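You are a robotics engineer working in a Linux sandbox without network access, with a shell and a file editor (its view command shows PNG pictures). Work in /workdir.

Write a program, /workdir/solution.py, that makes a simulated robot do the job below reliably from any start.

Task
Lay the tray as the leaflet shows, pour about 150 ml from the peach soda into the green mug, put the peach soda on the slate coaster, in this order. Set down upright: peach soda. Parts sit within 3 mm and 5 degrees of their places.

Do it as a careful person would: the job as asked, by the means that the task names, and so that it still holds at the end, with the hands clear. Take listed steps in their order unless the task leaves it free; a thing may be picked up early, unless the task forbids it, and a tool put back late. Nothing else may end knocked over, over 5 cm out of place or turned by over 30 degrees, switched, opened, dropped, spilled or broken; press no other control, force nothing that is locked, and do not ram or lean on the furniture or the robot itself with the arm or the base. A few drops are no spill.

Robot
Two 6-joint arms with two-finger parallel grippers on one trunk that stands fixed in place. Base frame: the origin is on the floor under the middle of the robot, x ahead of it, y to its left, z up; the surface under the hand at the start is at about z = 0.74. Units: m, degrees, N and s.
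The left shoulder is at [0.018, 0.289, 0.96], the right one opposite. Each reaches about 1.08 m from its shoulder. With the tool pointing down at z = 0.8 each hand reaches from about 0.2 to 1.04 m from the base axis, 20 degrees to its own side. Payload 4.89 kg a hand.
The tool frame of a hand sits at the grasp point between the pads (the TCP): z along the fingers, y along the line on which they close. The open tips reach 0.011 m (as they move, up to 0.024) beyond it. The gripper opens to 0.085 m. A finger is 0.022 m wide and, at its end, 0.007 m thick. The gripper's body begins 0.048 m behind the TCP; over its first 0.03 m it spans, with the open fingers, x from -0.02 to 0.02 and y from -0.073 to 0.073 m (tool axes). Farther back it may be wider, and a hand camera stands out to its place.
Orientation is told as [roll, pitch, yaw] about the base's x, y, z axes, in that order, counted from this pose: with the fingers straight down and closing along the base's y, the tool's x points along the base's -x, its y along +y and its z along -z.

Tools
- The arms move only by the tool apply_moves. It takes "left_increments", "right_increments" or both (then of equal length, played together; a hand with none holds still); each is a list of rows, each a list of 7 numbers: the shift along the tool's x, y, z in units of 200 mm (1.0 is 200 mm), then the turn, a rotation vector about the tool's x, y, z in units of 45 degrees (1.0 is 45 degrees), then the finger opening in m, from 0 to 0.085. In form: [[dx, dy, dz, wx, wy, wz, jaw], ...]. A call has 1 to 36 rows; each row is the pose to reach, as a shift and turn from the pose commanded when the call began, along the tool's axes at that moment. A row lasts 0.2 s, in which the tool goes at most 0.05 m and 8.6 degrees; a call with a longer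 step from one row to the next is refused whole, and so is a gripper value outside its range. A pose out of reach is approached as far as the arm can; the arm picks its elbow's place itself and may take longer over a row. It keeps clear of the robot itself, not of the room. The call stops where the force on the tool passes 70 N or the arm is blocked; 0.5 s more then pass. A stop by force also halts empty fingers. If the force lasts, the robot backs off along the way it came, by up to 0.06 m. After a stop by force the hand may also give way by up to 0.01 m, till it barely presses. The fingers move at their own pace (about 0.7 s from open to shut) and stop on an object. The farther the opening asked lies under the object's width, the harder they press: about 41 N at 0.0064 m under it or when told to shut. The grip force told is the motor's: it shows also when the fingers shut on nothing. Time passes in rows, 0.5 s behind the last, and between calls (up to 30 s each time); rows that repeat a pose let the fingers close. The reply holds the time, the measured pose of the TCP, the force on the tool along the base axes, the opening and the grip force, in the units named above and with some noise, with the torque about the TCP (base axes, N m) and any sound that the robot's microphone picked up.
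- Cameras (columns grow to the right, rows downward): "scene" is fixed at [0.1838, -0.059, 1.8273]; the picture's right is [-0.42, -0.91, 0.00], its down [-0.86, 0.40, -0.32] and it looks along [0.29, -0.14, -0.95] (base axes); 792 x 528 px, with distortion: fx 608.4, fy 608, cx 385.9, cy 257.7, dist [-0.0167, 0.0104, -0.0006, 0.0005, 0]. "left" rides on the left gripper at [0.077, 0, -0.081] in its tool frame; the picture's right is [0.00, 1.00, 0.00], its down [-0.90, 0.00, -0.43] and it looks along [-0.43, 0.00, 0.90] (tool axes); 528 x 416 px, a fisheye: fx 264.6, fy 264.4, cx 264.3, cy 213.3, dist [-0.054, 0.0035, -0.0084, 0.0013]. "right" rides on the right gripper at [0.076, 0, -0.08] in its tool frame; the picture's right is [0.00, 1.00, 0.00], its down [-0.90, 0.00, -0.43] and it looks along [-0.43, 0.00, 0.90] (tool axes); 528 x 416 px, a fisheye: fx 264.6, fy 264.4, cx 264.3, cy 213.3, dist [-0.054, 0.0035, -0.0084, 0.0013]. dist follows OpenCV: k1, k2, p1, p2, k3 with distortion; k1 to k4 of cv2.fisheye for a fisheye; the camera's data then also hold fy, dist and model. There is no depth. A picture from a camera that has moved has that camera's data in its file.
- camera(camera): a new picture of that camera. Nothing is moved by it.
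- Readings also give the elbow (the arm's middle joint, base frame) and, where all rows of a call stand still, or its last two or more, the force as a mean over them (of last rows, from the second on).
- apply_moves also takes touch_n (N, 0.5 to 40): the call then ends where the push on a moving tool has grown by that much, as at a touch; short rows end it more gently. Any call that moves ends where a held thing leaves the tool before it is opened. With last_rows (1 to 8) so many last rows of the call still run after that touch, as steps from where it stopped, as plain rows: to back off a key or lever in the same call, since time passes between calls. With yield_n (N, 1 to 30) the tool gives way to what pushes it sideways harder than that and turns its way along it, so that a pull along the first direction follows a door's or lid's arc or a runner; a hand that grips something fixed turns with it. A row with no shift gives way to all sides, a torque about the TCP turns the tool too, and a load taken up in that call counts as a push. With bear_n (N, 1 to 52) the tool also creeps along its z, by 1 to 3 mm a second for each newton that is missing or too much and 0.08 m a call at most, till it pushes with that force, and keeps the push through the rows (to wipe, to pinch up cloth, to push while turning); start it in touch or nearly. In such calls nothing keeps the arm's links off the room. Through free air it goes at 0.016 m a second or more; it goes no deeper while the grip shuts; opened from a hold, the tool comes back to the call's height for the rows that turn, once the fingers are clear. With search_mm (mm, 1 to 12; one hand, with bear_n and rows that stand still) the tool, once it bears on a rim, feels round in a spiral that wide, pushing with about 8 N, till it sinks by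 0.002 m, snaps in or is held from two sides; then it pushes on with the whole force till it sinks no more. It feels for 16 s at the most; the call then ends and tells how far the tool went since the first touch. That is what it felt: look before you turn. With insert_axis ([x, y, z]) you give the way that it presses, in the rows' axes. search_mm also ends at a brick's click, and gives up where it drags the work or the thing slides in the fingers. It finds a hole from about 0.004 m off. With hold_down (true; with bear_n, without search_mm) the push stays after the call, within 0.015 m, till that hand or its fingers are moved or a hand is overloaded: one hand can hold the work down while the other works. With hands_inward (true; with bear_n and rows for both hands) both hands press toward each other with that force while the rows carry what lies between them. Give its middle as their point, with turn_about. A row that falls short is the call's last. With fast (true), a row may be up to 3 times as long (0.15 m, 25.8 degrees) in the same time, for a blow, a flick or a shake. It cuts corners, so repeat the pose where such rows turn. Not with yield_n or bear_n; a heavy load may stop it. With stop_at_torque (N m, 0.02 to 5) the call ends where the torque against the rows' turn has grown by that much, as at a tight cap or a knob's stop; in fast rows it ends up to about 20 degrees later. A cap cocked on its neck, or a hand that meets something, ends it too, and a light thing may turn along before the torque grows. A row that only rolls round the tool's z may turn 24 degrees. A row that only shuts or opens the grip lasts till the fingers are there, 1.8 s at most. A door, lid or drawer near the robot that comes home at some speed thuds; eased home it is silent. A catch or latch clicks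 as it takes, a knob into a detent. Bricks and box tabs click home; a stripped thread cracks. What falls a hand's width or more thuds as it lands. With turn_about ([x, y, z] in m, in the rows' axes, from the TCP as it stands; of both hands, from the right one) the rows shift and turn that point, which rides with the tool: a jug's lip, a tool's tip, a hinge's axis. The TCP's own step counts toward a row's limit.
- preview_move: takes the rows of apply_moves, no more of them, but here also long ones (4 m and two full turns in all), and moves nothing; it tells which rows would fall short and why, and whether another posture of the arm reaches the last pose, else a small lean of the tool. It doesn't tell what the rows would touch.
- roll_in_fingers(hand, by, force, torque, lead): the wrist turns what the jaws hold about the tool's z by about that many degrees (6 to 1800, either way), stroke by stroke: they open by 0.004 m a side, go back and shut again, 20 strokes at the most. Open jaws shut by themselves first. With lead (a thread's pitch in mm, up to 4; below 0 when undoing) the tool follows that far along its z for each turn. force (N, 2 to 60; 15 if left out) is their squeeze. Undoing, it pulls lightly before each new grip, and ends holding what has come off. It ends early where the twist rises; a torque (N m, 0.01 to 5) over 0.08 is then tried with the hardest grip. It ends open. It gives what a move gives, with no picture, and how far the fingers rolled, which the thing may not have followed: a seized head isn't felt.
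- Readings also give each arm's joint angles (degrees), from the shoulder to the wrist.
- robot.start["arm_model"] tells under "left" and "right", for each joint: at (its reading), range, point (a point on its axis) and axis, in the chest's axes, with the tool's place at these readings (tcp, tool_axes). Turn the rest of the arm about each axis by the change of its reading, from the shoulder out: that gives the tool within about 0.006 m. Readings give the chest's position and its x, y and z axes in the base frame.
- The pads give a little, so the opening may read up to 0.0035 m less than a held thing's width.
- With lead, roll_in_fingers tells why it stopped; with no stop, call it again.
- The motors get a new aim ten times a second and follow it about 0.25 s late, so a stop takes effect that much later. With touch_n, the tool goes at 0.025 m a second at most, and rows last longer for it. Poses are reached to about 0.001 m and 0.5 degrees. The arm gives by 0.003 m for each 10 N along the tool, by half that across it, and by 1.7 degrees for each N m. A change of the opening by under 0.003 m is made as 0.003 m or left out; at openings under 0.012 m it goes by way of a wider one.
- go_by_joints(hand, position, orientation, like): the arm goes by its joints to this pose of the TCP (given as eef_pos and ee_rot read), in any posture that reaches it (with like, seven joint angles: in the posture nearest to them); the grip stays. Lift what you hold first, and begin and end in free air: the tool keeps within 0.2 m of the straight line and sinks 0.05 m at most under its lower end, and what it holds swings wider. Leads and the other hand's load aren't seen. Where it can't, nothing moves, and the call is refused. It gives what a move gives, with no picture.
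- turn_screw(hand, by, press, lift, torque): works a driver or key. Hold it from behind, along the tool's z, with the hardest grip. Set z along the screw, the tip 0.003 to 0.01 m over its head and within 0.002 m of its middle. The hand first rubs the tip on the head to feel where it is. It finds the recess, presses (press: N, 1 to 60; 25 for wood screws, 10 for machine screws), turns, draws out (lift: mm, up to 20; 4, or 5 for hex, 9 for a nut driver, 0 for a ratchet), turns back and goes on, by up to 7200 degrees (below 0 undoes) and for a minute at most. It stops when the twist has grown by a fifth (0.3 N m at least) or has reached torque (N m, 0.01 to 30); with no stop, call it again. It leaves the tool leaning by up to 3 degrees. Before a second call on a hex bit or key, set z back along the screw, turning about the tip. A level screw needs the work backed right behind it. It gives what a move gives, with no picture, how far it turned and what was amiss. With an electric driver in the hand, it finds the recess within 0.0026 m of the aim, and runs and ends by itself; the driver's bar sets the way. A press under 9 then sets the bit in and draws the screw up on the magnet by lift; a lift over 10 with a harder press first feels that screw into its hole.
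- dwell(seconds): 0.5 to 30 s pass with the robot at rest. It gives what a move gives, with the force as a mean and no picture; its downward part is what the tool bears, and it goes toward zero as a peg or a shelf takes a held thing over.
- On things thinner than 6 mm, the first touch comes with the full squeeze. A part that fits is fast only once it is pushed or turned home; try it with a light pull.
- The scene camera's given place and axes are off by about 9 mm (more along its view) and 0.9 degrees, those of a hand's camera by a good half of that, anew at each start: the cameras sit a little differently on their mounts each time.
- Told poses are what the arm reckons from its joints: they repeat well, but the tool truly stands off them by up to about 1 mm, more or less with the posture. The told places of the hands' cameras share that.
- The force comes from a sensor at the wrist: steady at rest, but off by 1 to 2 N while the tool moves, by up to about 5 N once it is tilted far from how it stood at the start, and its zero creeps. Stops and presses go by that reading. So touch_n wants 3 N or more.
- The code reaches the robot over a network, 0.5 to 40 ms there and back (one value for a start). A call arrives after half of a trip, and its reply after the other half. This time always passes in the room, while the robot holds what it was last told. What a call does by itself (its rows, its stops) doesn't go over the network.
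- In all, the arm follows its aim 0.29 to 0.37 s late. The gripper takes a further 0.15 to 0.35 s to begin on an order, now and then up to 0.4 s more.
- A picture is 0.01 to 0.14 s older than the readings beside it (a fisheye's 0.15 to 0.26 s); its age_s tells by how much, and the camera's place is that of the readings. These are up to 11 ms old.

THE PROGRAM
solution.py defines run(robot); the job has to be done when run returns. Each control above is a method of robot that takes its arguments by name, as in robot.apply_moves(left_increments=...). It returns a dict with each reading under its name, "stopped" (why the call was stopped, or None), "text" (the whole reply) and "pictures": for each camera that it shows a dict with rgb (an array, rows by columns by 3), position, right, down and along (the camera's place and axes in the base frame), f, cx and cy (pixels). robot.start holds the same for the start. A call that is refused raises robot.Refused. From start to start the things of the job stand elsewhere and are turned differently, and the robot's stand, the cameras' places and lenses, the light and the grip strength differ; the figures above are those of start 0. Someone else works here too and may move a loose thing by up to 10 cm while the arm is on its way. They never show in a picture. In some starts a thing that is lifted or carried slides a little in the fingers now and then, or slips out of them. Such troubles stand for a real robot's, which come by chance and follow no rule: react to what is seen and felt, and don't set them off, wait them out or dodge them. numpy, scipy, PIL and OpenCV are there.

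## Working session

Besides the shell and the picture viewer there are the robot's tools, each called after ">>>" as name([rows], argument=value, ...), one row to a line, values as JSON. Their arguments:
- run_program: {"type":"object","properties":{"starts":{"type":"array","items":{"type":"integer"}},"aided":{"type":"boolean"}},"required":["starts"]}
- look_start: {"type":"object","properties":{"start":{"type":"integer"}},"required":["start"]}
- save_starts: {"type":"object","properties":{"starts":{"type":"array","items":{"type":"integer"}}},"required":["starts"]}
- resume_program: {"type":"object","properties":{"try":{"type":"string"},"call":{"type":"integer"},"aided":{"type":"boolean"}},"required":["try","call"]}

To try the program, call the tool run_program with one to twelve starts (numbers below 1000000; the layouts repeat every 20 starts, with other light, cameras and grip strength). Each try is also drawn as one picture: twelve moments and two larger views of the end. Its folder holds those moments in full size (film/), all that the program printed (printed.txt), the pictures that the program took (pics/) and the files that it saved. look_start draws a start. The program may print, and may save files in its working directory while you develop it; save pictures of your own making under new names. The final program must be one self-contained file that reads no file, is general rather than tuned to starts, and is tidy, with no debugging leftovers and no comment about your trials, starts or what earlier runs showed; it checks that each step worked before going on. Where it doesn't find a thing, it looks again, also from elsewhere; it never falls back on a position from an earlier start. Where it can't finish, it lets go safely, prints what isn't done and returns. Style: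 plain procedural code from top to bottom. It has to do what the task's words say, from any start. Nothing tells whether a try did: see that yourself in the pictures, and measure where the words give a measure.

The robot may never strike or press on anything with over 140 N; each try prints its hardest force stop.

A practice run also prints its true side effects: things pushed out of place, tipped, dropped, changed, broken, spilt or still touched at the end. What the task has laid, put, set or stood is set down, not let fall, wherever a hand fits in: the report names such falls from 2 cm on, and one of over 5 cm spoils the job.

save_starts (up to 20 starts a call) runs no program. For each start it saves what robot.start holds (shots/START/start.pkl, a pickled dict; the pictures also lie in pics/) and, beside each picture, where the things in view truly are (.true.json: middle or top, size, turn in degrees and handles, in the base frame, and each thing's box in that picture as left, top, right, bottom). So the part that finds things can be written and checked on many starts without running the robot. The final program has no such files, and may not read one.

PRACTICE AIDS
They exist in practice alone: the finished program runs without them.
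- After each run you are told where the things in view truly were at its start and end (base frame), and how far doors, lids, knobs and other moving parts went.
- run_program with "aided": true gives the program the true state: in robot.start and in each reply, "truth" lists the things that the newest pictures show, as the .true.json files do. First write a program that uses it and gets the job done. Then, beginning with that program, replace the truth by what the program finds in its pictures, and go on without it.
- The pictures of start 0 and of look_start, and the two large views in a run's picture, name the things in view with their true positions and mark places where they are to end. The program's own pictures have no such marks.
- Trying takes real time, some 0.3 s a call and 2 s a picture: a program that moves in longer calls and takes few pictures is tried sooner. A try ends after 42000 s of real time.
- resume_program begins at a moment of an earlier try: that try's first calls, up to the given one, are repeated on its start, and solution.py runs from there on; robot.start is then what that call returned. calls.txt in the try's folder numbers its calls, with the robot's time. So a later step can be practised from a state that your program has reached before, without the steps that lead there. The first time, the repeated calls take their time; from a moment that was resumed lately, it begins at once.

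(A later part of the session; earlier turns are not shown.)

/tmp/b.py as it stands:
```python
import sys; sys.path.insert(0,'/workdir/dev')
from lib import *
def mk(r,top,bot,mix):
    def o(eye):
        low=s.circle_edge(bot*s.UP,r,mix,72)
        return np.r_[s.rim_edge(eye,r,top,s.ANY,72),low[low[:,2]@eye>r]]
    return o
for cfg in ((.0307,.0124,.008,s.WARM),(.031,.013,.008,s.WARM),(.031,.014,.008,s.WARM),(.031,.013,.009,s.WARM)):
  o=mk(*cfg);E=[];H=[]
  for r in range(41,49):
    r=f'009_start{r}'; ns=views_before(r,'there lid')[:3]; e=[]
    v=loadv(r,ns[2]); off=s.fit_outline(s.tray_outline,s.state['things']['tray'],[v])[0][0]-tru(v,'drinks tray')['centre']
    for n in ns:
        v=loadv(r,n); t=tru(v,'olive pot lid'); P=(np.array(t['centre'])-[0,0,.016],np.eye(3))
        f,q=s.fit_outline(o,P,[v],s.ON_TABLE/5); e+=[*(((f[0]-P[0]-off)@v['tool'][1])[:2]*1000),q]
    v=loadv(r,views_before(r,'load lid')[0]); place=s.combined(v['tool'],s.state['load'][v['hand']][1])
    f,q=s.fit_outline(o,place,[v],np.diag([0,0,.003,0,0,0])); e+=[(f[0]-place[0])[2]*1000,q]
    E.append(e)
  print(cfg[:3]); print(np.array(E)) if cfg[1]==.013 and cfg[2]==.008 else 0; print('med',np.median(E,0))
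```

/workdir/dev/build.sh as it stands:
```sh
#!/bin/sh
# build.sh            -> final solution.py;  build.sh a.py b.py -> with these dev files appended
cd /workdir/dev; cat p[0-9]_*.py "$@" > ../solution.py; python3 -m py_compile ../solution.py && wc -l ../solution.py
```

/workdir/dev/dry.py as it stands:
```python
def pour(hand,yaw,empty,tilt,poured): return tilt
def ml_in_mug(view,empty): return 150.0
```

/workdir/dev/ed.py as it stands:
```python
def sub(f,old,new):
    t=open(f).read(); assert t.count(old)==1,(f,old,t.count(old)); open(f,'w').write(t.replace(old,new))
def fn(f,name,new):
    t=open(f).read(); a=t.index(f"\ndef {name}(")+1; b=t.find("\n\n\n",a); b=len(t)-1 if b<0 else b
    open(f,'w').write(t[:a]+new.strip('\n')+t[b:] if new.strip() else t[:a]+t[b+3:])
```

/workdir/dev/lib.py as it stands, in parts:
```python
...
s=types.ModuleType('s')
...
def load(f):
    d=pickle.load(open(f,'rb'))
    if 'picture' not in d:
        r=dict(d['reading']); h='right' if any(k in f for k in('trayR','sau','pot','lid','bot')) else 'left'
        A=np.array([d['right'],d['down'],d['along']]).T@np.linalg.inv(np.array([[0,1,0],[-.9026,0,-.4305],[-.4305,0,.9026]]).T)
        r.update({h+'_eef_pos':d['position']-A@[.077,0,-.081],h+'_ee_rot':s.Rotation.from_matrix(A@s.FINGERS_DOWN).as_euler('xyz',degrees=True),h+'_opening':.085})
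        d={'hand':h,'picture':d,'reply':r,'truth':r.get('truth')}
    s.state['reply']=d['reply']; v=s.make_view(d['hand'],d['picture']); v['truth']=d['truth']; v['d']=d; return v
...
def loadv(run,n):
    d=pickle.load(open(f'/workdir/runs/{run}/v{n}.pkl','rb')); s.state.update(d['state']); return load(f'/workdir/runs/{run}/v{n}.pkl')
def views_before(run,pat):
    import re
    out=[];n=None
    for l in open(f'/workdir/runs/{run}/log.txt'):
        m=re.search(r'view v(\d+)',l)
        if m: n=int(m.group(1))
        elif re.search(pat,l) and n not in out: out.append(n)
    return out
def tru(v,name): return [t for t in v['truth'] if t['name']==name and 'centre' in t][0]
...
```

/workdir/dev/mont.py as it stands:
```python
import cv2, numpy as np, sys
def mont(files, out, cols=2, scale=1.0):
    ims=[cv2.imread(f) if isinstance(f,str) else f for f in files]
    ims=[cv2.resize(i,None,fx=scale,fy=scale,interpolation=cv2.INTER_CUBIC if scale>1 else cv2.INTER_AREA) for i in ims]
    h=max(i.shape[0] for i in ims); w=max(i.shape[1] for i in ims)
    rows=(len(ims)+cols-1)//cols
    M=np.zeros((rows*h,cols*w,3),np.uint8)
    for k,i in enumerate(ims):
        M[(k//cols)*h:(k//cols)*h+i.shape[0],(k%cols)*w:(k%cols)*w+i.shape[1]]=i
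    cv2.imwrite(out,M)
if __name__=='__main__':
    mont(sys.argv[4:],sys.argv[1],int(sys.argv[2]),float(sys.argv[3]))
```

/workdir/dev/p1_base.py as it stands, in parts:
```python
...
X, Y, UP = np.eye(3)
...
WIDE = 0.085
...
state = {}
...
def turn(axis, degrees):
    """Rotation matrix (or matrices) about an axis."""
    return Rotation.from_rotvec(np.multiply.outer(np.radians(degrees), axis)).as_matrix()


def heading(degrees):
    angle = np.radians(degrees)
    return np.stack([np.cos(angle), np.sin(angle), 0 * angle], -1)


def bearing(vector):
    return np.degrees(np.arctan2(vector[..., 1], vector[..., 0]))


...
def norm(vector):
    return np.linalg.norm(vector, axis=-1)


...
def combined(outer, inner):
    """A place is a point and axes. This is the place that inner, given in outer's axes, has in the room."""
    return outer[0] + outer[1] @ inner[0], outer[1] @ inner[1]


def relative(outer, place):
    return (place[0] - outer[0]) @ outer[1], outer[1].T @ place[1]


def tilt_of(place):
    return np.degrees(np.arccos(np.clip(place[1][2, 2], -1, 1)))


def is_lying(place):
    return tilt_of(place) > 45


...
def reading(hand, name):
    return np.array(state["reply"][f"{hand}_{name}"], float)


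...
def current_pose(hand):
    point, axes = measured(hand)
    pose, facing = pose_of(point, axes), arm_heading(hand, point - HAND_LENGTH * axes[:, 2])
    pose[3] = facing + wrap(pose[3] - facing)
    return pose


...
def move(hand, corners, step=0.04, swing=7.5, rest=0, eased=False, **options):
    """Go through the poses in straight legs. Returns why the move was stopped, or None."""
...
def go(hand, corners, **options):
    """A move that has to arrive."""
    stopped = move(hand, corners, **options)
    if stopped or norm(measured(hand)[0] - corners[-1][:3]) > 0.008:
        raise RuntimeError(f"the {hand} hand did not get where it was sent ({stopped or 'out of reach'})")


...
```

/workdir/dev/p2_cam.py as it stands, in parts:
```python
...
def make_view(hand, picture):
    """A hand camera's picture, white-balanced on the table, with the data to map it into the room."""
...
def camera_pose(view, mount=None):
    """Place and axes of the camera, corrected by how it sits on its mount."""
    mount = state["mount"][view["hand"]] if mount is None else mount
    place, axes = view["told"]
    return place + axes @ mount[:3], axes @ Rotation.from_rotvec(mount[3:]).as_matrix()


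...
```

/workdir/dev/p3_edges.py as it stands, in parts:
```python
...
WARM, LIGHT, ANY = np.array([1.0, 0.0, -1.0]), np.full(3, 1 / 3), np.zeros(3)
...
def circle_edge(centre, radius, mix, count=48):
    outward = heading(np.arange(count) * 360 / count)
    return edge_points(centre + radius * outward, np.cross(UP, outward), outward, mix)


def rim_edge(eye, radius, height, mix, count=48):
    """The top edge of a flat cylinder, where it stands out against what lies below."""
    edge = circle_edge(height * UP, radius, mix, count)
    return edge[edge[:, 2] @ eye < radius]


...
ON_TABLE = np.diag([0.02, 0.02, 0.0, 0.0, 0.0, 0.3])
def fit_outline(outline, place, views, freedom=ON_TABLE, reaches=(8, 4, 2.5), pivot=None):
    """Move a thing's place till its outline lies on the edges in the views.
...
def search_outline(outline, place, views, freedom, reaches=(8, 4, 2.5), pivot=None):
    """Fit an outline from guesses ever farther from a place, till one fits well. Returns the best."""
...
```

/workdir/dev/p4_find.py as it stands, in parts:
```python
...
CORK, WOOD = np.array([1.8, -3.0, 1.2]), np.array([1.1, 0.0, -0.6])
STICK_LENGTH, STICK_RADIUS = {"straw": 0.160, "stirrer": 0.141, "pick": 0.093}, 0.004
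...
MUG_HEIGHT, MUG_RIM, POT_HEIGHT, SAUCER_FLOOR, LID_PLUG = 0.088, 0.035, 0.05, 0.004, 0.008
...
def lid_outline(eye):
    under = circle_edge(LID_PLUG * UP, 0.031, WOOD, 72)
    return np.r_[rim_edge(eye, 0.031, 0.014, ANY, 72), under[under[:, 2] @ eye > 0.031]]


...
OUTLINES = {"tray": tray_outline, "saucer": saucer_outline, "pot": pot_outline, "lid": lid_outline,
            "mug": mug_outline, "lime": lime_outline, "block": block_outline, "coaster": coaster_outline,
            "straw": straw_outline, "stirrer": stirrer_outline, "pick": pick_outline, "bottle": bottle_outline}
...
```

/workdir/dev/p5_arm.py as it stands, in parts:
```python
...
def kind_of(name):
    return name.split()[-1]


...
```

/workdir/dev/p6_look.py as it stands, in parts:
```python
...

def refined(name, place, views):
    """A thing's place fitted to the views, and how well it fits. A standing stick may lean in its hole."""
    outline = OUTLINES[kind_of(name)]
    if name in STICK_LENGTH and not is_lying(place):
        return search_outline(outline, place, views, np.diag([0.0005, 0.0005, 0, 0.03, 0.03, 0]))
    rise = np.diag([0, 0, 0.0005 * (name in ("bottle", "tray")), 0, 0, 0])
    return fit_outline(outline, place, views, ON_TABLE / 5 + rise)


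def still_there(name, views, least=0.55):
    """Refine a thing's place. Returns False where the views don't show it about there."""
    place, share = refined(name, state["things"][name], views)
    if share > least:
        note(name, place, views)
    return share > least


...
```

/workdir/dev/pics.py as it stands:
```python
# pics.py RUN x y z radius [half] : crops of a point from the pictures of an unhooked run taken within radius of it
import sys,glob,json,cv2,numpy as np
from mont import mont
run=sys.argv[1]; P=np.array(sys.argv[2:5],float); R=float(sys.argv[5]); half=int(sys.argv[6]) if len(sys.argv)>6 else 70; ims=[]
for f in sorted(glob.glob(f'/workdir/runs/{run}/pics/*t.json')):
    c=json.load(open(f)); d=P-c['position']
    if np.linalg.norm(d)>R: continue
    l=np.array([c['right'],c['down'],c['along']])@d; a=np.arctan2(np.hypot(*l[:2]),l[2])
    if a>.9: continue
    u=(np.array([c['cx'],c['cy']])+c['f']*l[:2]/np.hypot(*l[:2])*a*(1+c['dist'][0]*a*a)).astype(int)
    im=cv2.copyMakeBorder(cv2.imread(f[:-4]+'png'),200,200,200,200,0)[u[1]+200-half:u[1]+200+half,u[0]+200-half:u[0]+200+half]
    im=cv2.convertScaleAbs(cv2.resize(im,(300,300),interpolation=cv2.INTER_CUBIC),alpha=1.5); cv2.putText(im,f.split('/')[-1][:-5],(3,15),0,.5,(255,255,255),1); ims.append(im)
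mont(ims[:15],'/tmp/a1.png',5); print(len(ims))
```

View /tmp/a1.png

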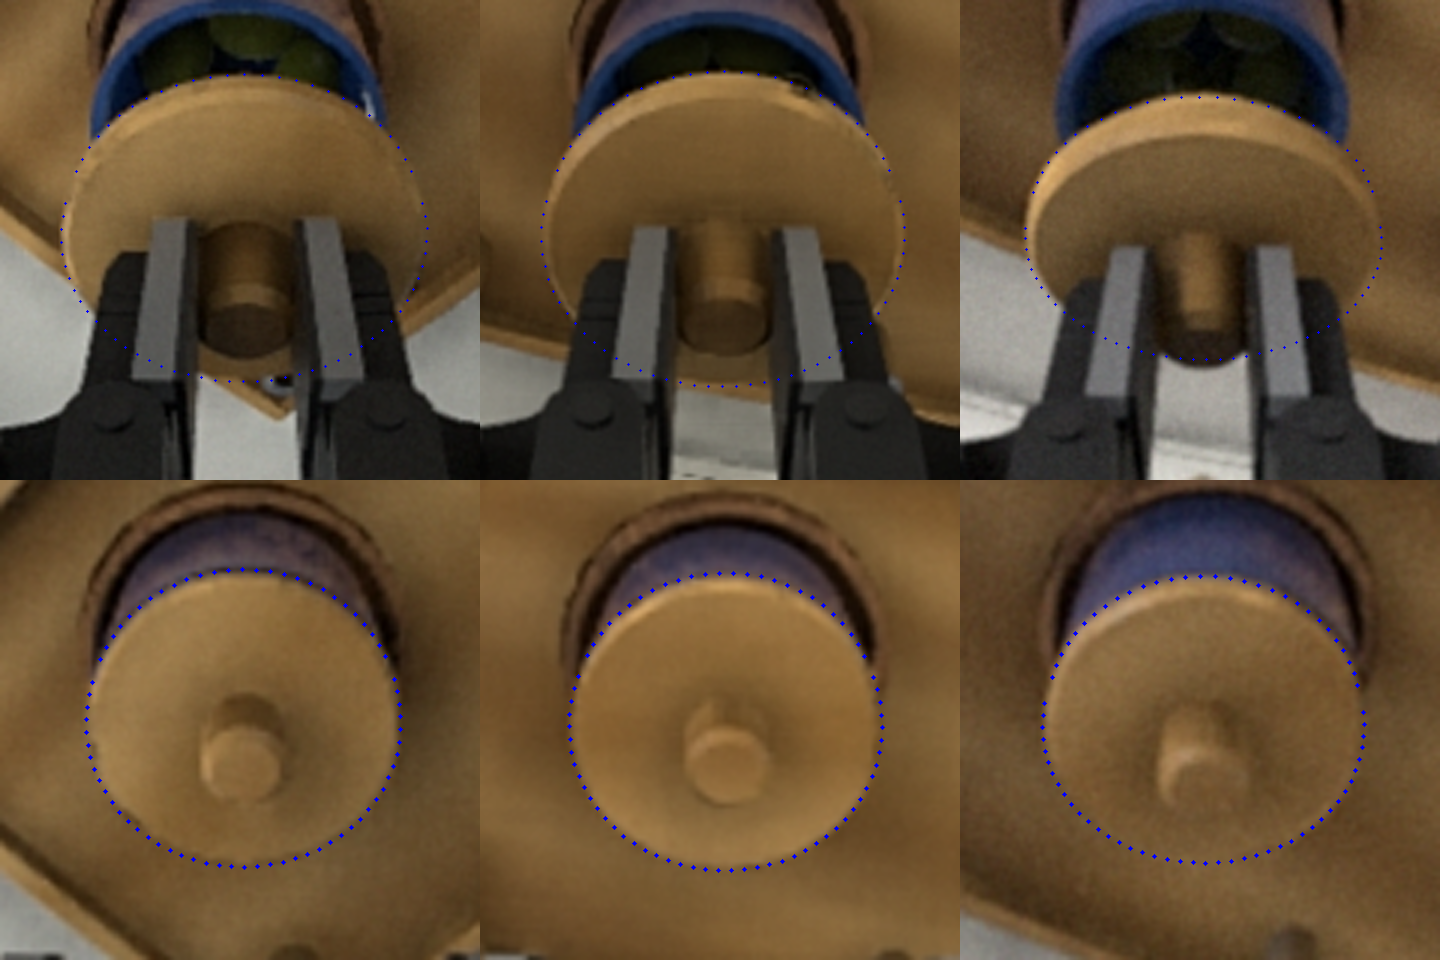

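```bash
cd /workdir/dev; cat > t22.py <<'EOF'
from lib import *
V=[]
for d in sorted(glob.glob('../runs/01[678]*'))[::2]:
    run=d.split('/')[-1]
    sits=views_before(run,'SITS.* lid')
    for n in views_before(run,'(there|load) lid')[1:]:
        v=loadv(run,n); t=tru(v,'olive pot lid')
        if t['tilt']>1: continue
        kind='held' if s.state['load'] else 'sits' if n in sits else 'table'
        V.append((kind,v,dict(s.state['mount']),np.array(t['centre'])))
for r,zt,zl in((.031,.014,.008),(.0308,.013,.009),(.0308,.0125,.0085),(.0308,.0135,.0095),(.0307,.013,.0095)):
    def outline(eye):
        under = s.circle_edge(zl * s.UP, r, s.WOOD, 72)
        return np.r_[s.rim_edge(eye, r, zt, s.ANY, 72), under[under[:, 2] @ eye > r]]
    R={}
    for kind,v,mt,c in V:
        s.state['mount']=mt; pl=(c-.016*s.UP,np.eye(3)); to=s.heading(s.bearing(s.camera_pose(v)[0]-c))
        p0,q0=s.fit_outline(outline,pl,[v],s.ON_TABLE/5)
        p,q=s.search_outline(outline,pl,[v],np.diag([.002,.002,.002,.12,.12,0]),(8,4,2.5),pl[0]+.01*s.UP)
        R.setdefault(kind,[]).append((q0,(p0[0]-pl[0])@to*1000,q,np.degrees(p[1][:,2]@to),s.tilt_of(p),(p[0]-pl[0])[2]*1000))
    print(r,zt,zl)
    for k in R: print('  ',k,np.mean(R[k],0),np.std(R[k],0),np.max(R[k],0)[4].round(1))
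EOF
OMP_NUM_THREADS=1 python3 t22.py
```

```text
0.031 0.014 0.008
   table [ 0.77 -0.06  0.89 -2.92  3.67 -1.01] [0.1  0.83 0.07 0.99 1.27 0.65] 6.9
   held [ 0.83 -0.27  0.87  1.65  2.49 -0.07] [0.11 0.58 0.08 2.07 1.58 0.41] 4.9
   sits [ 0.89  0.04  0.94 -3.25  3.55 -1.2 ] [0.08 0.72 0.07 1.32 1.17 0.76] 5.3
0.0308 0.013 0.009
   table [ 0.85 -0.33  0.9  -0.78  2.32  0.25] [0.1  0.67 0.06 1.06 1.57 0.82] 6.5
   held [0.82 0.33 0.88 1.8  2.79 0.63] [0.11 0.6  0.08 2.73 1.96 0.71] 6.3
   sits [ 0.92 -0.03  0.94 -0.85  1.81  0.2 ] [0.09 0.65 0.07 1.46 0.89 0.79] 3.2
0.0308 0.0125 0.0085
   table [ 0.84 -0.61  0.9  -0.57  2.24  0.54] [0.09 0.65 0.06 1.11 1.52 0.84] 5.9
   held [0.77 0.12 0.87 1.64 2.63 0.96] [0.09 0.6  0.08 2.72 2.01 0.64] 6.2
   sits [ 0.92 -0.2   0.94 -0.64  1.7   0.52] [0.09 0.64 0.07 1.47 0.92 0.8 ] 3.4
0.0308 0.0135 0.0095
   table [ 0.85 -0.06  0.9  -0.92  2.39 -0.12] [0.1  0.7  0.06 1.05 1.61 0.77] 6.6
   held [0.85 0.53 0.89 2.65 2.79 0.42] [0.12 0.61 0.08 1.92 1.92 0.53] 6.0
   sits [ 0.92  0.15  0.95 -1.01  1.89 -0.14] [0.09 0.66 0.07 1.46 0.89 0.78] 3.3
0.0307 0.013 0.0095
   table [ 0.83 -0.3   0.9  -0.17  2.16  0.48] [0.09 0.66 0.06 1.1  1.56 0.83] 6.3
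   held [0.77 0.64 0.88 2.81 3.02 0.88] [0.08 0.62 0.07 1.76 1.68 0.51] 6.4
   sits [ 0.92  0.09  0.95 -0.21  1.61  0.56] [0.09 0.64 0.07 1.48 0.89 0.79] 3.8
```

```bash
cd /workdir/dev; cat > e1.py <<'EOF'
from ed import *
sub('p4_find.py','''    under = circle_edge(LID_PLUG * UP, 0.031, WOOD, 72)
    return np.r_[rim_edge(eye, 0.031, 0.014, ANY, 72), under[under[:, 2] @ eye > 0.031]]''','''    under = circle_edge(0.009 * UP, 0.0308, WOOD, 72)
    return np.r_[rim_edge(eye, 0.0308, 0.0133, ANY, 72), under[under[:, 2] @ eye > 0.0308]]''')
fn('p6_look.py','refined','''def refined(name, place, views):
    """A thing's place fitted to the views, and how well it fits. A stick may lean in its hole, the lid sit cocked."""
    outline = OUTLINES[kind_of(name)]
    if name in STICK_LENGTH and not is_lying(place):
        return search_outline(outline, place, views, np.diag([0.0005, 0.0005, 0, 0.03, 0.03, 0]))
    rise = np.diag([0, 0, 0.0005 * (name in ("bottle", "tray")), 0, 0, 0])
    fit = fit_outline(outline, place, views, ON_TABLE / 5 + rise)
    if name == "lid" and name in state["taken"]:
        cocked, share = search_outline(outline, place, views, np.diag([0.002, 0.002, 0.002, 0.12, 0.12, 0]))
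        if tilt_of(cocked) > 7 and share > fit[1] + 0.05:
            return cocked, share
    return fit
''')
EOF
python3 e1.py; ./build.sh hooks.py dry.py
```

```text
1837 ../solution.py
```

>>> run_program(starts=[202,208], aided=true)

```text
start 202: the program ran to its end; ended at 476 s after 248 calls; force stops 0; side effects: none; picture: runs/020_start202/film.png
truly, at the start (base frame, m): cork saucer middle [0.46, 0.135, 0.748], turned -133.0 degrees; cork saucer middle [0.611, -0.229, 0.748], turned -87.0 degrees; green mug middle [0.658, 0.374, 0.784], turned 87.0 degrees; lime slice middle [0.477, 0.399, 0.78], turned 19.0 degrees; olive pot middle [0.481, -0.15, 0.765], turned 143.0 degrees; olive pot lid middle [0.822, -0.209, 0.756], turned 114.0 degrees; steel straw middle [0.776, 0.261, 0.826], turned -89.0 degrees; stirrer middle [0.774, 0.361, 0.816], turned -89.0 degrees; olive pick middle [0.775, 0.311, 0.792], turned -89.0 degrees; peach soda middle [0.643, -0.406, 0.847], turned -75.0 degrees; slate coaster top [0.76, -0.332, 0.748], turned -89.0 degrees; garnish dish middle [0.511, 0.411, 0.76], turned -71.0 degrees; straw block middle [0.775, 0.311, 0.758], turned -89.0 degrees
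truly, at the end (base frame, m): cork saucer middle [0.623, 0.121, 0.757], turned -148.0 degrees; cork saucer middle [0.623, -0.023, 0.757], turned -72.0 degrees; green mug middle [0.624, 0.138, 0.797], turned 90.0 degrees; lime slice middle [0.659, 0.121, 0.841], turned 0.0 degrees; olive pot middle [0.623, -0.023, 0.778], turned 159.0 degrees; olive pot lid middle [0.623, -0.024, 0.811], turned 119.0 degrees; steel straw middle [0.701, 0.179, 0.835], turned -105.0 degrees; stirrer middle [0.701, 0.05, 0.826], turned -178.0 degrees; olive pick middle [0.7, -0.08, 0.802], turned -121.0 degrees; peach soda middle [0.763, -0.334, 0.855], turned -62.0 degrees; slate coaster top [0.76, -0.332, 0.748], turned -89.0 degrees; short slat middle [0.445, -0.99, 0.765], turned -90.0 degrees
About 150 ml are in the mug.
The tray is laid, the soda is poured and the bottle stands on the coaster.

start 208: the program ran to its end; ended at 459 s after 249 calls; force stops 0; side effects: none; picture: runs/020_start208/film.png
truly, at the start (base frame, m): cork saucer middle [0.661, 0.484, 0.748], turned -9.0 degrees; cork saucer middle [0.366, -0.151, 0.748], turned 125.0 degrees; green mug middle [0.37, 0.212, 0.784], turned 105.0 degrees; lime slice middle [0.415, 0.339, 0.78], turned 29.0 degrees; olive pot middle [0.609, -0.183, 0.765], turned 120.0 degrees; olive pot lid middle [0.653, -0.342, 0.756], turned 175.0 degrees; steel straw middle [0.604, 0.27, 0.826], turned -62.0 degrees; stirrer middle [0.556, 0.358, 0.816], turned -62.0 degrees; olive pick middle [0.58, 0.314, 0.792], turned -62.0 degrees; peach soda middle [0.377, -0.294, 0.847], turned 45.0 degrees; slate coaster top [0.522, -0.358, 0.748], turned 83.0 degrees; straw block middle [0.58, 0.314,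 0.758], turned -62.0 degrees; drinks tray middle [0.54, 0.05, 0.76], turned -90.0 degrees; garnish dish middle [0.446, 0.357, 0.76], turned -61.0 degrees; slate coaster middle [0.522, -0.358, 0.744], turned 83.0 degrees
truly, at the end (base frame, m): cork saucer middle [0.523, 0.123, 0.757], turned -38.0 degrees; cork saucer middle [0.523, -0.021, 0.757], turned 142.0 degrees; green mug middle [0.523, 0.141, 0.797], turned 90.0 degrees; lime slice middle [0.557, 0.124, 0.841], turned 0.0 degrees; olive pot middle [0.524, -0.021, 0.778], turned 149.0 degrees; olive pot lid middle [0.525, -0.021, 0.811], turned -156.0 degrees; steel straw middle [0.6, 0.18, 0.835], turned -75.0 degrees; stirrer middle [0.6, 0.051, 0.826], turned -43.0 degrees; olive pick middle [0.602, -0.079, 0.802], turned -90.0 degrees; peach soda middle [0.522, -0.357, 0.855], turned -23.0 degrees; slate coaster top [0.522, -0.358, 0.748], turned 83.0 degrees; short slat middle [0.345, -0.99, 0.765], turned -90.0 degrees; short slat middle [0.405, -0.99, 0.765], turned -90.0 degrees; bottle cap middle [0.359, -0.418, 0.748], turned 164.0 degrees
The left saucer slipped out of the fingers.
About 150 ml are in the mug.
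The tray is laid, the soda is poured and the bottle stands on the coaster.
```

```bash
cd /workdir/dev; paste <(grep camera ../runs/019_start208/calls.txt) <(ls ../runs/019_start208/pics | grep png | tail -n +4) | sed -n 28,38p; sed -n 96,130p ../runs/019_start208/calls.txt | tr '\n' ';'; cat > ../solution.py <<'EOF'
import pickle
def run(robot):
    r=robot.camera(camera='right'); d=robot.dwell(seconds=0.5)
    pickle.dump({'hand':'right','picture':dict(r['pictures']['right']),'reply':{k:v for k,v in d.items() if k not in('pictures','truth')},'truth':r['truth']},open('lid.pkl','wb'))
    print([t for t in r['truth'] if 'pot' in t['name']],d['right_eef_pos'],d['right_ee_rot'],d['right_opening'],d['right_grip_force'])
EOF
```

```text
93 162.9 s camera	116_left.png
96 172.5 s camera	120_right.png
98 174.0 s camera	122_right.png
104 184.9 s camera	129_right.png
123 210.8 s camera	150_right.png
132 223.0 s camera	160_right.png
135 232.8 s camera	164_left.png
137 234.3 s camera	166_left.png
143 243.2 s camera	172_left.png
148 253.1 s camera	178_left.png
150 255.6 s camera	180_left.png
96 172.5 s camera;97 174.0 s apply_moves;98 174.0 s camera;99 176.8 s apply_moves;100 177.8 s apply_moves;101 180.0 s apply_moves;102 181.2 s apply_moves;103 184.9 s apply_moves;104 184.9 s camera;105 186.9 s apply_moves;106 188.8 s apply_moves;107 189.8 s apply_moves;108 191.5 s apply_moves;109 192.5 s apply_moves;110 194.3 s apply_moves;111 195.3 s apply_moves;112 197.2 s apply_moves;113 198.2 s apply_moves;114 199.9 s apply_moves;115 200.9 s apply_moves;116 202.6 s apply_moves;117 203.6 s apply_moves;118 205.2 s apply_moves;119 206.2 s apply_moves;120 208.0 s apply_moves;121 209.0 s apply_moves;122 210.8 s apply_moves;123 210.8 s camera;124 212.3 s apply_moves;125 214.1 s apply_moves;126 215.1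 s apply_moves;127 216.8 s apply_moves;128 217.8 s apply_moves;129 219.6 s apply_moves;130 221.0 s apply_moves;
```

>>> resume_program(try="019_start208", call=103, aided=true)

```text
start 208: the program ran to its end; ended at 186 s after 2 calls; force stops 0; side effects: sv lid is still touched; picture: runs/021_start208/film.png
truly, at the start (base frame, m): cork saucer middle [0.661, 0.484, 0.748], turned -9.0 degrees; cork saucer middle [0.366, -0.151, 0.748], turned 125.0 degrees; green mug middle [0.37, 0.212, 0.784], turned 105.0 degrees; lime slice middle [0.415, 0.339, 0.78], turned 29.0 degrees; olive pot middle [0.609, -0.183, 0.765], turned 120.0 degrees; olive pot lid middle [0.653, -0.342, 0.756], turned 175.0 degrees; steel straw middle [0.604, 0.27, 0.826], turned -62.0 degrees; stirrer middle [0.556, 0.358, 0.816], turned -62.0 degrees; olive pick middle [0.58, 0.314, 0.792], turned -62.0 degrees; peach soda middle [0.377, -0.294, 0.847], turned 45.0 degrees; slate coaster top [0.522, -0.358, 0.748], turned 83.0 degrees; straw block middle [0.58, 0.314, 0.758], turned -62.0 degrees; drinks tray middle [0.54, 0.05, 0.76], turned -90.0 degrees; garnish dish middle [0.446, 0.357, 0.76], turned -61.0 degrees; slate coaster middle [0.522, -0.358, 0.744], turned 83.0 degrees
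truly, at the end (base frame, m): cork saucer middle [0.523, 0.123, 0.757], turned -53.0 degrees; cork saucer middle [0.523, -0.021, 0.757], turned 128.0 degrees; green mug middle [0.524, 0.14, 0.797], turned 91.0 degrees; lime slice middle [0.558, 0.123, 0.841], turned 0.0 degrees; olive pot middle [0.523, -0.021, 0.778], turned 147.0 degrees; olive pot lid middle [0.524, -0.021, 0.844], turned -139.0 degrees; steel straw middle [0.604, 0.27, 0.826], turned -62.0 degrees; stirrer middle [0.556, 0.358, 0.816], turned -62.0 degrees; olive pick middle [0.58, 0.314, 0.792], turned -62.0 degrees; peach soda middle [0.377, -0.294, 0.847], turned 45.0 degrees; slate coaster top [0.522, -0.358, 0.748], turned 83.0 degrees; drinks tray middle [0.54, 0.05, 0.76], turned -90.0 degrees; leaflet middle [0.848, 0.094, 0.873], turned -74.0 degrees; straw block middle [0.58, 0.314, 0.758], turned -62.0 degrees; slate coaster middle [0.522, -0.358, 0.744], turned 83.0 degrees; garnish dish middle [0.446, 0.357, 0.76], turned -61.0 degrees
[{'name': 'olive pot', 'centre': [0.523, -0.021, 0.778], 'size': [0.062, 0.062, 0.05], 'yaw': 147.0, 'tilt': 0, 'foot_top_z': [0.753, 0.803]}, {'name': 'olive pot lid', 'centre': [0.524, -0.021, 0.844], 'size': [0.062, 0.062, 0.032], 'yaw': -139.0, 'tilt': 0, 'foot_top_z': [0.827, 0.86]}] [0.5239, -0.0209, 0.8692] [0.1, 0.3, 30.1] 0.0156 20.7
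```

```bash
cd /workdir/dev; cat > x11.py <<'EOF'

def run(robot):
    np.set_printoptions(precision=2,suppress=True)
    state.update(robot=robot, reply=robot.start, jaw={'left':WIDE,'right':0.011})
    h='right'; p=current_pose(h); top=p[2]-0.0248+0.003
    def tr(): return [(t['centre'],t['tilt']) for t in state['reply']['truth'] if 'lid' in t['name']]
    robot.camera(camera='right')
    for dx,dy in ((0,0),(-.001,0),(-.002,0),(-.003,0),(-.001,.001),(-.001,-.001),(.001,0),(0,0)):
        go(h,[np.r_[p[0]+dx,p[1]+dy,top,p[3:]]],step=.004,rest=3); print('OFFSET',dx,dy,reading(h,'eef_pos')*1000,reading(h,'ft_force')[2])
        for d in ((.5,1,1.5) if DEVN.pop(0) else (1.5,2,3,4,5)):
            move(h,[np.r_[p[0]+dx,p[1]+dy,top-.003-d/1000,p[3:]]],step=.002,rest=3)
            print('  ',d,round((reading(h,'eef_pos')[2]-top+.003)*1000,1),reading(h,'ft_force')[2],state['reply'].get('right_mean force',[0]*3)[2],reading(h,'moment')[:2],tr() if d>=1.5 else '')
        go(h,[np.r_[p[0]+dx,p[1]+dy,top,p[3:]]],step=.004)
DEVN=[1]*7+[0]
EOF
./build.sh x11.py
```

```text
1781 ../solution.py
```

>>> resume_program(try="019_start208", call=103, aided=true)

```text
start 208: the program ran to its end; ended at 243 s after 43 calls; force stops 0; side effects: sv lid is still touched; picture: runs/022_start208/film.png
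truly, at the start (base frame, m): cork saucer middle [0.661, 0.484, 0.748], turned -9.0 degrees; cork saucer middle [0.366, -0.151, 0.748], turned 125.0 degrees; green mug middle [0.37, 0.212, 0.784], turned 105.0 degrees; lime slice middle [0.415, 0.339, 0.78], turned 29.0 degrees; olive pot middle [0.609, -0.183, 0.765], turned 120.0 degrees; olive pot lid middle [0.653, -0.342, 0.756], turned 175.0 degrees; steel straw middle [0.604, 0.27, 0.826], turned -62.0 degrees; stirrer middle [0.556, 0.358, 0.816], turned -62.0 degrees; olive pick middle [0.58, 0.314, 0.792], turned -62.0 degrees; peach soda middle [0.377, -0.294, 0.847], turned 45.0 degrees; slate coaster top [0.522, -0.358, 0.748], turned 83.0 degrees; straw block middle [0.58, 0.314, 0.758], turned -62.0 degrees; drinks tray middle [0.54, 0.05, 0.76], turned -90.0 degrees; garnish dish middle [0.446, 0.357, 0.76], turned -61.0 degrees; slate coaster middle [0.522, -0.358, 0.744], turned 83.0 degrees
truly, at the end (base frame, m): cork saucer middle [0.523, 0.123, 0.757], turned -53.0 degrees; cork saucer middle [0.523, -0.021, 0.757], turned 128.0 degrees; green mug middle [0.524, 0.14, 0.797], turned 91.0 degrees; lime slice middle [0.558, 0.123, 0.841], turned 0.0 degrees; olive pot middle [0.524, -0.021, 0.778], turned 147.0 degrees; olive pot lid middle [0.524, -0.021, 0.822], turned -139.0 degrees; steel straw middle [0.604, 0.27, 0.826], turned -62.0 degrees; stirrer middle [0.556, 0.358, 0.816], turned -62.0 degrees; olive pick middle [0.58, 0.314, 0.792], turned -62.0 degrees; peach soda middle [0.377, -0.294, 0.847], turned 45.0 degrees; slate coaster top [0.522, -0.358, 0.748], turned 83.0 degrees; drinks tray middle [0.54, 0.05, 0.76], turned -90.0 degrees; leaflet middle [0.848, 0.094, 0.873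], turned -74.0 degrees; straw block middle [0.58, 0.314, 0.758], turned -62.0 degrees; slate coaster middle [0.522, -0.358, 0.744], turned 83.0 degrees; garnish dish middle [0.446, 0.357, 0.76], turned -61.0 degrees
OFFSET 0 0 [524.4 -20.7 847.5] 0.0
   0.5 -0.3 0.2 0.07 [0.   0.05] 
   1 -1.4 -0.1 -0.02 [-0.02  0.04] 
   1.5 -1.5 -0.3 -0.12 [ 0.03 -0.01] [([0.524, -0.022, 0.818], 0)]
OFFSET -0.001 0 [522.3 -21.2 847.8] -0.5
   0.5 -0.1 -0.4 -0.35 [0.01 0.03] 
   1 -0.9 -0.4 -0.45 [0.05 0.02] 
   1.5 -2.1 -0.4 -0.22 [0.06 0.06] [([0.523, -0.021, 0.817], 0)]
OFFSET -0.002 0 [522.6 -21.1 847.4] -0.7
   0.5 -0.2 -0.2 -0.17 [0.01 0.06] 
   1 -1.4 -0.2 -0.11 [0.01 0.03] 
   1.5 -1.5 -0.2 -0.03 [0.   0.01] [([0.522, -0.021, 0.818], 0)]
OFFSET -0.003 0 [520.1 -20.7 846.8] -0.4
   0.5 0.0 -0.2 -0.1 [0.02 0.  ] 
   1 -0.9 -0.3 -0.22 [ 0.   -0.03] 
   1.5 -1.7 1.3 1.12 [0.01 0.01] [([0.521, -0.021, 0.818], 0)]
OFFSET -0.001 0.001 [522.9 -20.2 847.8] -0.7
   0.5 0.0 -0.1 -0.3 [0.04 0.02] 
   1 -0.8 -0.3 -0.3 [ 0.   -0.01] 
   1.5 -2.1 -0.2 -0.24 [ 0.   -0.01] [([0.523, -0.021, 0.817], 0)]
OFFSET -0.001 -0.001 [523.4 -22.6 847.2] -0.6
   0.5 -0.5 -0.1 -0.08 [0.02 0.01] 
   1 -0.5 -0.1 -0.01 [-0.01  0.04] 
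   1.5 -1.6 -0.1 -0.23 [ 0.02 -0.01] [([0.524, -0.022, 0.818], 0)]
OFFSET 0.001 0 [524.9 -21.  847.7] -0.7
   0.5 -0.7 -0.3 -0.28 [-0.01  0.  ] 
   1 -0.7 -0.1 -0.29 [-0.03  0.01] 
   1.5 -1.4 0.5 0.52 [-0.05  0.02] [([0.525, -0.021, 0.818], 0)]
OFFSET 0 0 [523.8 -20.9 847.6] -0.6
   1.5 -1.3 -0.5 -0.4 [-0.02  0.  ] [([0.524, -0.021, 0.818], 0)]
   2 -2.1 -0.4 -0.44 [0.02 0.05] [([0.524, -0.021, 0.817], 0)]
   3 -3.3 -0.4 -0.37 [0.01 0.03] [([0.524, -0.021, 0.816], 0)]
   4 -3.5 -0.1 -0.13 [-0.03  0.  ] [([0.525, -0.021, 0.816], 0)]
   5 -5.4 -0.1 -0.2 [ 0.01 -0.01] [([0.524, -0.021, 0.814], 0)]
```

```bash
cd /workdir/dev; cat > t23.py <<'EOF'
from lib import *
R=[]
def near(eye):
    toward=s.heading(s.bearing(eye)); inner=s.circle_edge(.05*s.UP,.0273,-s.LIGHT+s.WARM*.5,72)
    return inner[inner[:,2]@toward>.55]
for d in sorted(glob.glob('../runs/01[678]*')+glob.glob('../runs/020*')):
    run=d.split('/')[-1]
    for n in views_before(run,'load lid')[:1]:
        v=loadv(run,n); tl=np.array(tru(v,'olive pot lid')['centre']); tp=np.array(tru(v,'olive pot')['centre']); h=v['hand']
        s.still_there('tray',[v],.3); L=s.combined(v['tool'],s.state['load'][h][1]); P=s.state['things']['pot']
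        P2,q=s.fit_outline(near,P,[v],s.ON_TABLE/10,(5,2.5)); L2,q2=s.fit_outline(s.lid_outline,L,[v],s.ON_TABLE/10,(5,2.5))
        A=s.turn(s.UP,s.current_pose(h)[3])
        R.append([*((P[0]-tp-L[0]+tl)@A)[:2]*1000,*((P2[0]-tp-L[0]+tl)@A)[:2]*1000,*((P2[0]-tp-L2[0]+tl)@A)[:2]*1000,q,q2])
R=np.array(R); print(R.mean(0),R.std(0),np.abs(R).max(0),R.min(0),sep='\n')
EOF
OMP_NUM_THREADS=1 python3 t23.py
```

```text
[ 0.33 -0.13 -0.21 -0.11 -0.03 -0.11  0.99  0.86]
[0.93 0.54 0.81 0.49 0.57 0.42 0.02 0.09]
[2.39 1.17 1.98 1.29 1.29 0.97 1.   1.  ]
[-1.86 -1.17 -1.98 -1.29 -1.29 -0.97  0.87  0.57]
```

```bash
cd /workdir/dev; cat >> lib.py <<'EOF'
def loadpic(run,stem,ref,opening=.085):
    """view from an unhooked run's picture; ref = a view of the same hand from a hooked run of the same start"""
    import json
    c=json.load(open(f'/workdir/runs/{run}/pics/{stem}.json')); c['rgb']=cv2.imread(f'/workdir/runs/{run}/pics/{stem}.png')[...,::-1].copy(); h=ref['hand']
    s.state['reply']=dict(ref['d']['reply']); v=s.make_view(h,c); v['tool']=s.combined(v['told'],s.relative(ref['told'],ref['tool'])); v['opening']=opening; v['d']={'picture':c}; return v
EOF
cat > t24.py <<'EOF'
from lib import *
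ref=loadv('020_start208',views_before('020_start208','SITS.* lid')[0]); print(ref['hand'])
pl=(np.array([.5235,-.021,.795]),np.eye(3))
import json
for f in sorted(glob.glob('../runs/019_start208/pics/*right.json')):
    if int(f.split('/')[-1][:3])<155 or s.norm(np.array(json.load(open(f))['position'])-pl[0])>.27: continue
    v=loadpic('019_start208',f.split('/')[-1][:-5],ref)
    p0,q0=s.fit_outline(s.lid_outline,pl,[v],s.ON_TABLE/5)
    p,q=s.search_outline(s.lid_outline,pl,[v],np.diag([.002,.002,.002,.12,.12,0]))
    if q>.5: print(f[-14:],f"q {q0:.2f}>{q:.2f} tilt {s.tilt_of(p):.1f} dir {s.bearing(p[1][:,2]):.0f}",(p[0]-pl[0])*1000,(p0[0]-pl[0])*1000)
EOF
OMP_NUM_THREADS=1 python3 t24.py
```

```text
right
160_right.json q 0.64>0.71 tilt 4.8 dir 34 [-0.43  0.04  1.57] [0.5  0.89 0.  ]
221_right.json q 0.58>0.85 tilt 7.3 dir 21 [-2.88 -0.34  2.52] [-2.01  0.84  0.  ]
224_right.json q 0.74>0.82 tilt 3.6 dir 42 [-0.42 -0.54  1.85] [ 0.66 -0.11  0.  ]
238_right.json q 0.75>0.86 tilt 5.3 dir 23 [-1.77 -0.73  1.47] [-0.99 -0.32  0.  ]
244_right.json q 0.76>0.85 tilt 4.5 dir 27 [-1.58 -0.77  1.39] [-0.94 -0.32  0.  ]
247_right.json q 0.79>0.86 tilt 5.5 dir 33 [-1.6  -0.96  1.45] [-0.84 -0.46  0.  ]
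250_right.json q 0.81>0.86 tilt 4.6 dir 33 [-1.46 -0.82  1.46] [-0.83 -0.36  0.  ]
253_right.json q 0.75>0.85 tilt 5.4 dir 28 [-1.8  -0.77  1.72] [-1.   -0.29  0.  ]
256_right.json q 0.79>0.79 tilt 5.4 dir 30 [-1.62 -0.86  1.33] [-0.83 -0.44  0.  ]
259_right.json q 0.78>0.85 tilt 5.1 dir 29 [-1.55 -0.82  1.52] [-0.8  -0.42  0.  ]
262_right.json q 0.78>0.81 tilt 5.2 dir 26 [-1.52 -0.94  1.09] [-0.75 -0.55  0.  ]
265_right.json q 0.74>0.82 tilt 4.3 dir 27 [-1.55 -0.78  1.36] [-0.91 -0.39  0.  ]
268_right.json q 0.79>0.83 tilt 5.3 dir 30 [-1.5  -0.98  1.06] [-0.8  -0.53  0.  ]
271_right.json q 0.76>0.86 tilt 5.0 dir 26 [-1.73 -0.6   1.59] [-0.98 -0.16  0.  ]
274_right.json q 0.76>0.82 tilt 4.8 dir 27 [-1.61 -0.71  1.38] [-0.86 -0.38  0.  ]
277_right.json q 0.75>0.81 tilt 5.7 dir 30 [-1.77 -0.79  1.55] [-0.92 -0.35  0.  ]
280_right.json q 0.75>0.81 tilt 4.8 dir 25 [-1.51 -0.82  1.05] [-0.8  -0.48  0.  ]
283_right.json q 0.79>0.90 tilt 5.0 dir 28 [-1.54 -0.81  1.57] [-0.75 -0.4   0.  ]
286_right.json q 0.82>0.88 tilt 5.6 dir 30 [-1.55 -0.85  1.26] [-0.75 -0.41  0.  ]
289_right.json q 0.72>0.83 tilt 5.0 dir 29 [-1.58 -0.74  1.29] [-0.82 -0.37  0.  ]
292_right.json q 0.82>0.92 tilt 5.6 dir 29 [-1.67 -0.88  1.41] [-0.86 -0.39  0.  ]
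295_right.json q 0.83>0.82 tilt 5.2 dir 30 [-1.64 -0.83  1.25] [-0.82 -0.49  0.  ]
298_right.json q 0.78>0.82 tilt 5.2 dir 28 [-1.58 -0.82  1.13] [-0.83 -0.4   0.  ]
301_right.json q 0.75>0.85 tilt 4.9 dir 28 [-1.57 -0.84  1.08] [-0.9  -0.41  0.  ]
304_right.json q 0.76>0.83 tilt 5.1 dir 29 [-1.62 -0.79  1.21] [-0.86 -0.44  0.  ]
307_right.json q 0.75>0.85 tilt 4.0 dir 32 [-1.27 -0.76  1.28] [-0.73 -0.33  0.  ]
328_right.json q 0.61>0.85 tilt 7.8 dir 16 [-2.84 -0.08  2.56] [-1.46  0.55  0.  ]
330_right.json q 0.67>0.75 tilt 6.8 dir 46 [-0.99 -1.04  2.26] [ 0.72 -0.41  0.  ]
```

```bash
cd /workdir/runs; for k in lid saucer pot mug lime; do echo "== $k"; grep -h -A14 "load.* $k q" 01[5678]*/log.txt 020*/log.txt | awk -v k=$k '/ load /{on=($0 ~ k); d=$0; sub(/.* d \[/,"",d); sub(/\].*/,"",d); e=$0; sub(/.*err /,"",e)} /lower/&&on{z=$0; sub(/[^[]*\[/,"",z); sub(/\].*/,"",z); split(z,a," "); if (d !~ /^0\. 0\. 0\.$/) printf "\n  [d %s | %s | z %s]\n", d, e, a[3]; else printf "%s ",a[3]; on=0}'; echo; done
```

```text
== lid
0.4 -0.6 -0.6 -0.6 -0.4 -0.8 -0.5 -0.2 -0.5 -0.3 -0.6 0.5 -0.9 0.4 0.6 -1.4 -0.6 -0.3 -0.7 -0.1 -0.8 -0.6 -1.2 -0.3 -0.3 0.8 0.8 -1.1 1. -0.5 4.6 4.9 
  [d 0.2 0.  3.6 | [ 1.6  1.4 -3.6] ttilt 0 | z -4.6]
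-0. 
== saucer
-0.1 1.9 0.1 -1.2 0.7 0. 0.1 0.9 0.1 -0.3 0.1 -0. 0.1 0.3 0.9 0.3 0.8 -0.1 -0.7 0.8 -0.6 0.4 0.4 0.1 -0.1 -0.3 -0.2 0.3 -0.7 0.3 0.4 0.1 -0.5 0.7 -0.3 -0.3 
  [d -0.3  0.   2.5 | [ 1.2  0.  -1. ] ttilt 0 | z -1.1]
0.9 -0.3 -0.5 0.4 0.1 -0.8 0.2 0.3 -0.4 -0. 0.5 0.1 -0.5 -0.6 0.4 0.2 -0.1 0.2 0.3 -0.1 -0.8 -0. 0.7 0.9 -0.1 -1.1 -0.3 
  [d -0.2  0.   4.3 | [ 1.4 -0.4 -0.2] ttilt 0 | z -0.3]
-0.1 
== pot
-0.2 -0.7 -1.4 -0.2 -0.6 -0.5 -0.3 -0.6 -0.3 -0.4 -0.6 0. -0.1 -1. -0.5 -1.4 -0.5 -0.3 -0.8 0.1 -0.3 -0.7 -0.4 -0.6 -0.7 -0.4 0.2 -0.7 -0.8 -1. -0.7 -0.9 
== mug
-0.7 0.3 -0.6 -0.9 -0.5 -0.5 0. -0.6 -0.4 -0.7 -0.2 -0.2 -0.1 -0.2 
  [d -2.7 -0.   3.7 | [ 0.1 -0.3  0.2] ttilt 2 tyaw 90.0 | z -0.8]
0.2 -0.9 -0.9 -0.4 -0.8 0.1 
  [d -1.8 -0.1  1.8 | [-0.6 -0.9  0.6] ttilt 1 tyaw 85.0 | z -0.4]
-1.1 -0.5 -0.5 -1. -0.7 -0. -0.6 -0.2 0.2 -0.3 -0.1 -0.5 
== lime
-0.2 -1.1 -0.5 -1.4 -0.5 -0.6 -0.1 -0.7 -0.4 -0.4 -0.1 -0.9 -0.6 -0.6 -0.2 -0.3 -1.1 -0.8 -0.6 -0. -0.3 -0.9 0.1 -1.7 -0.7 -0.6 -0.8 2.8 -0.6 -0.9 0.1 -0.5 -0.4 
```

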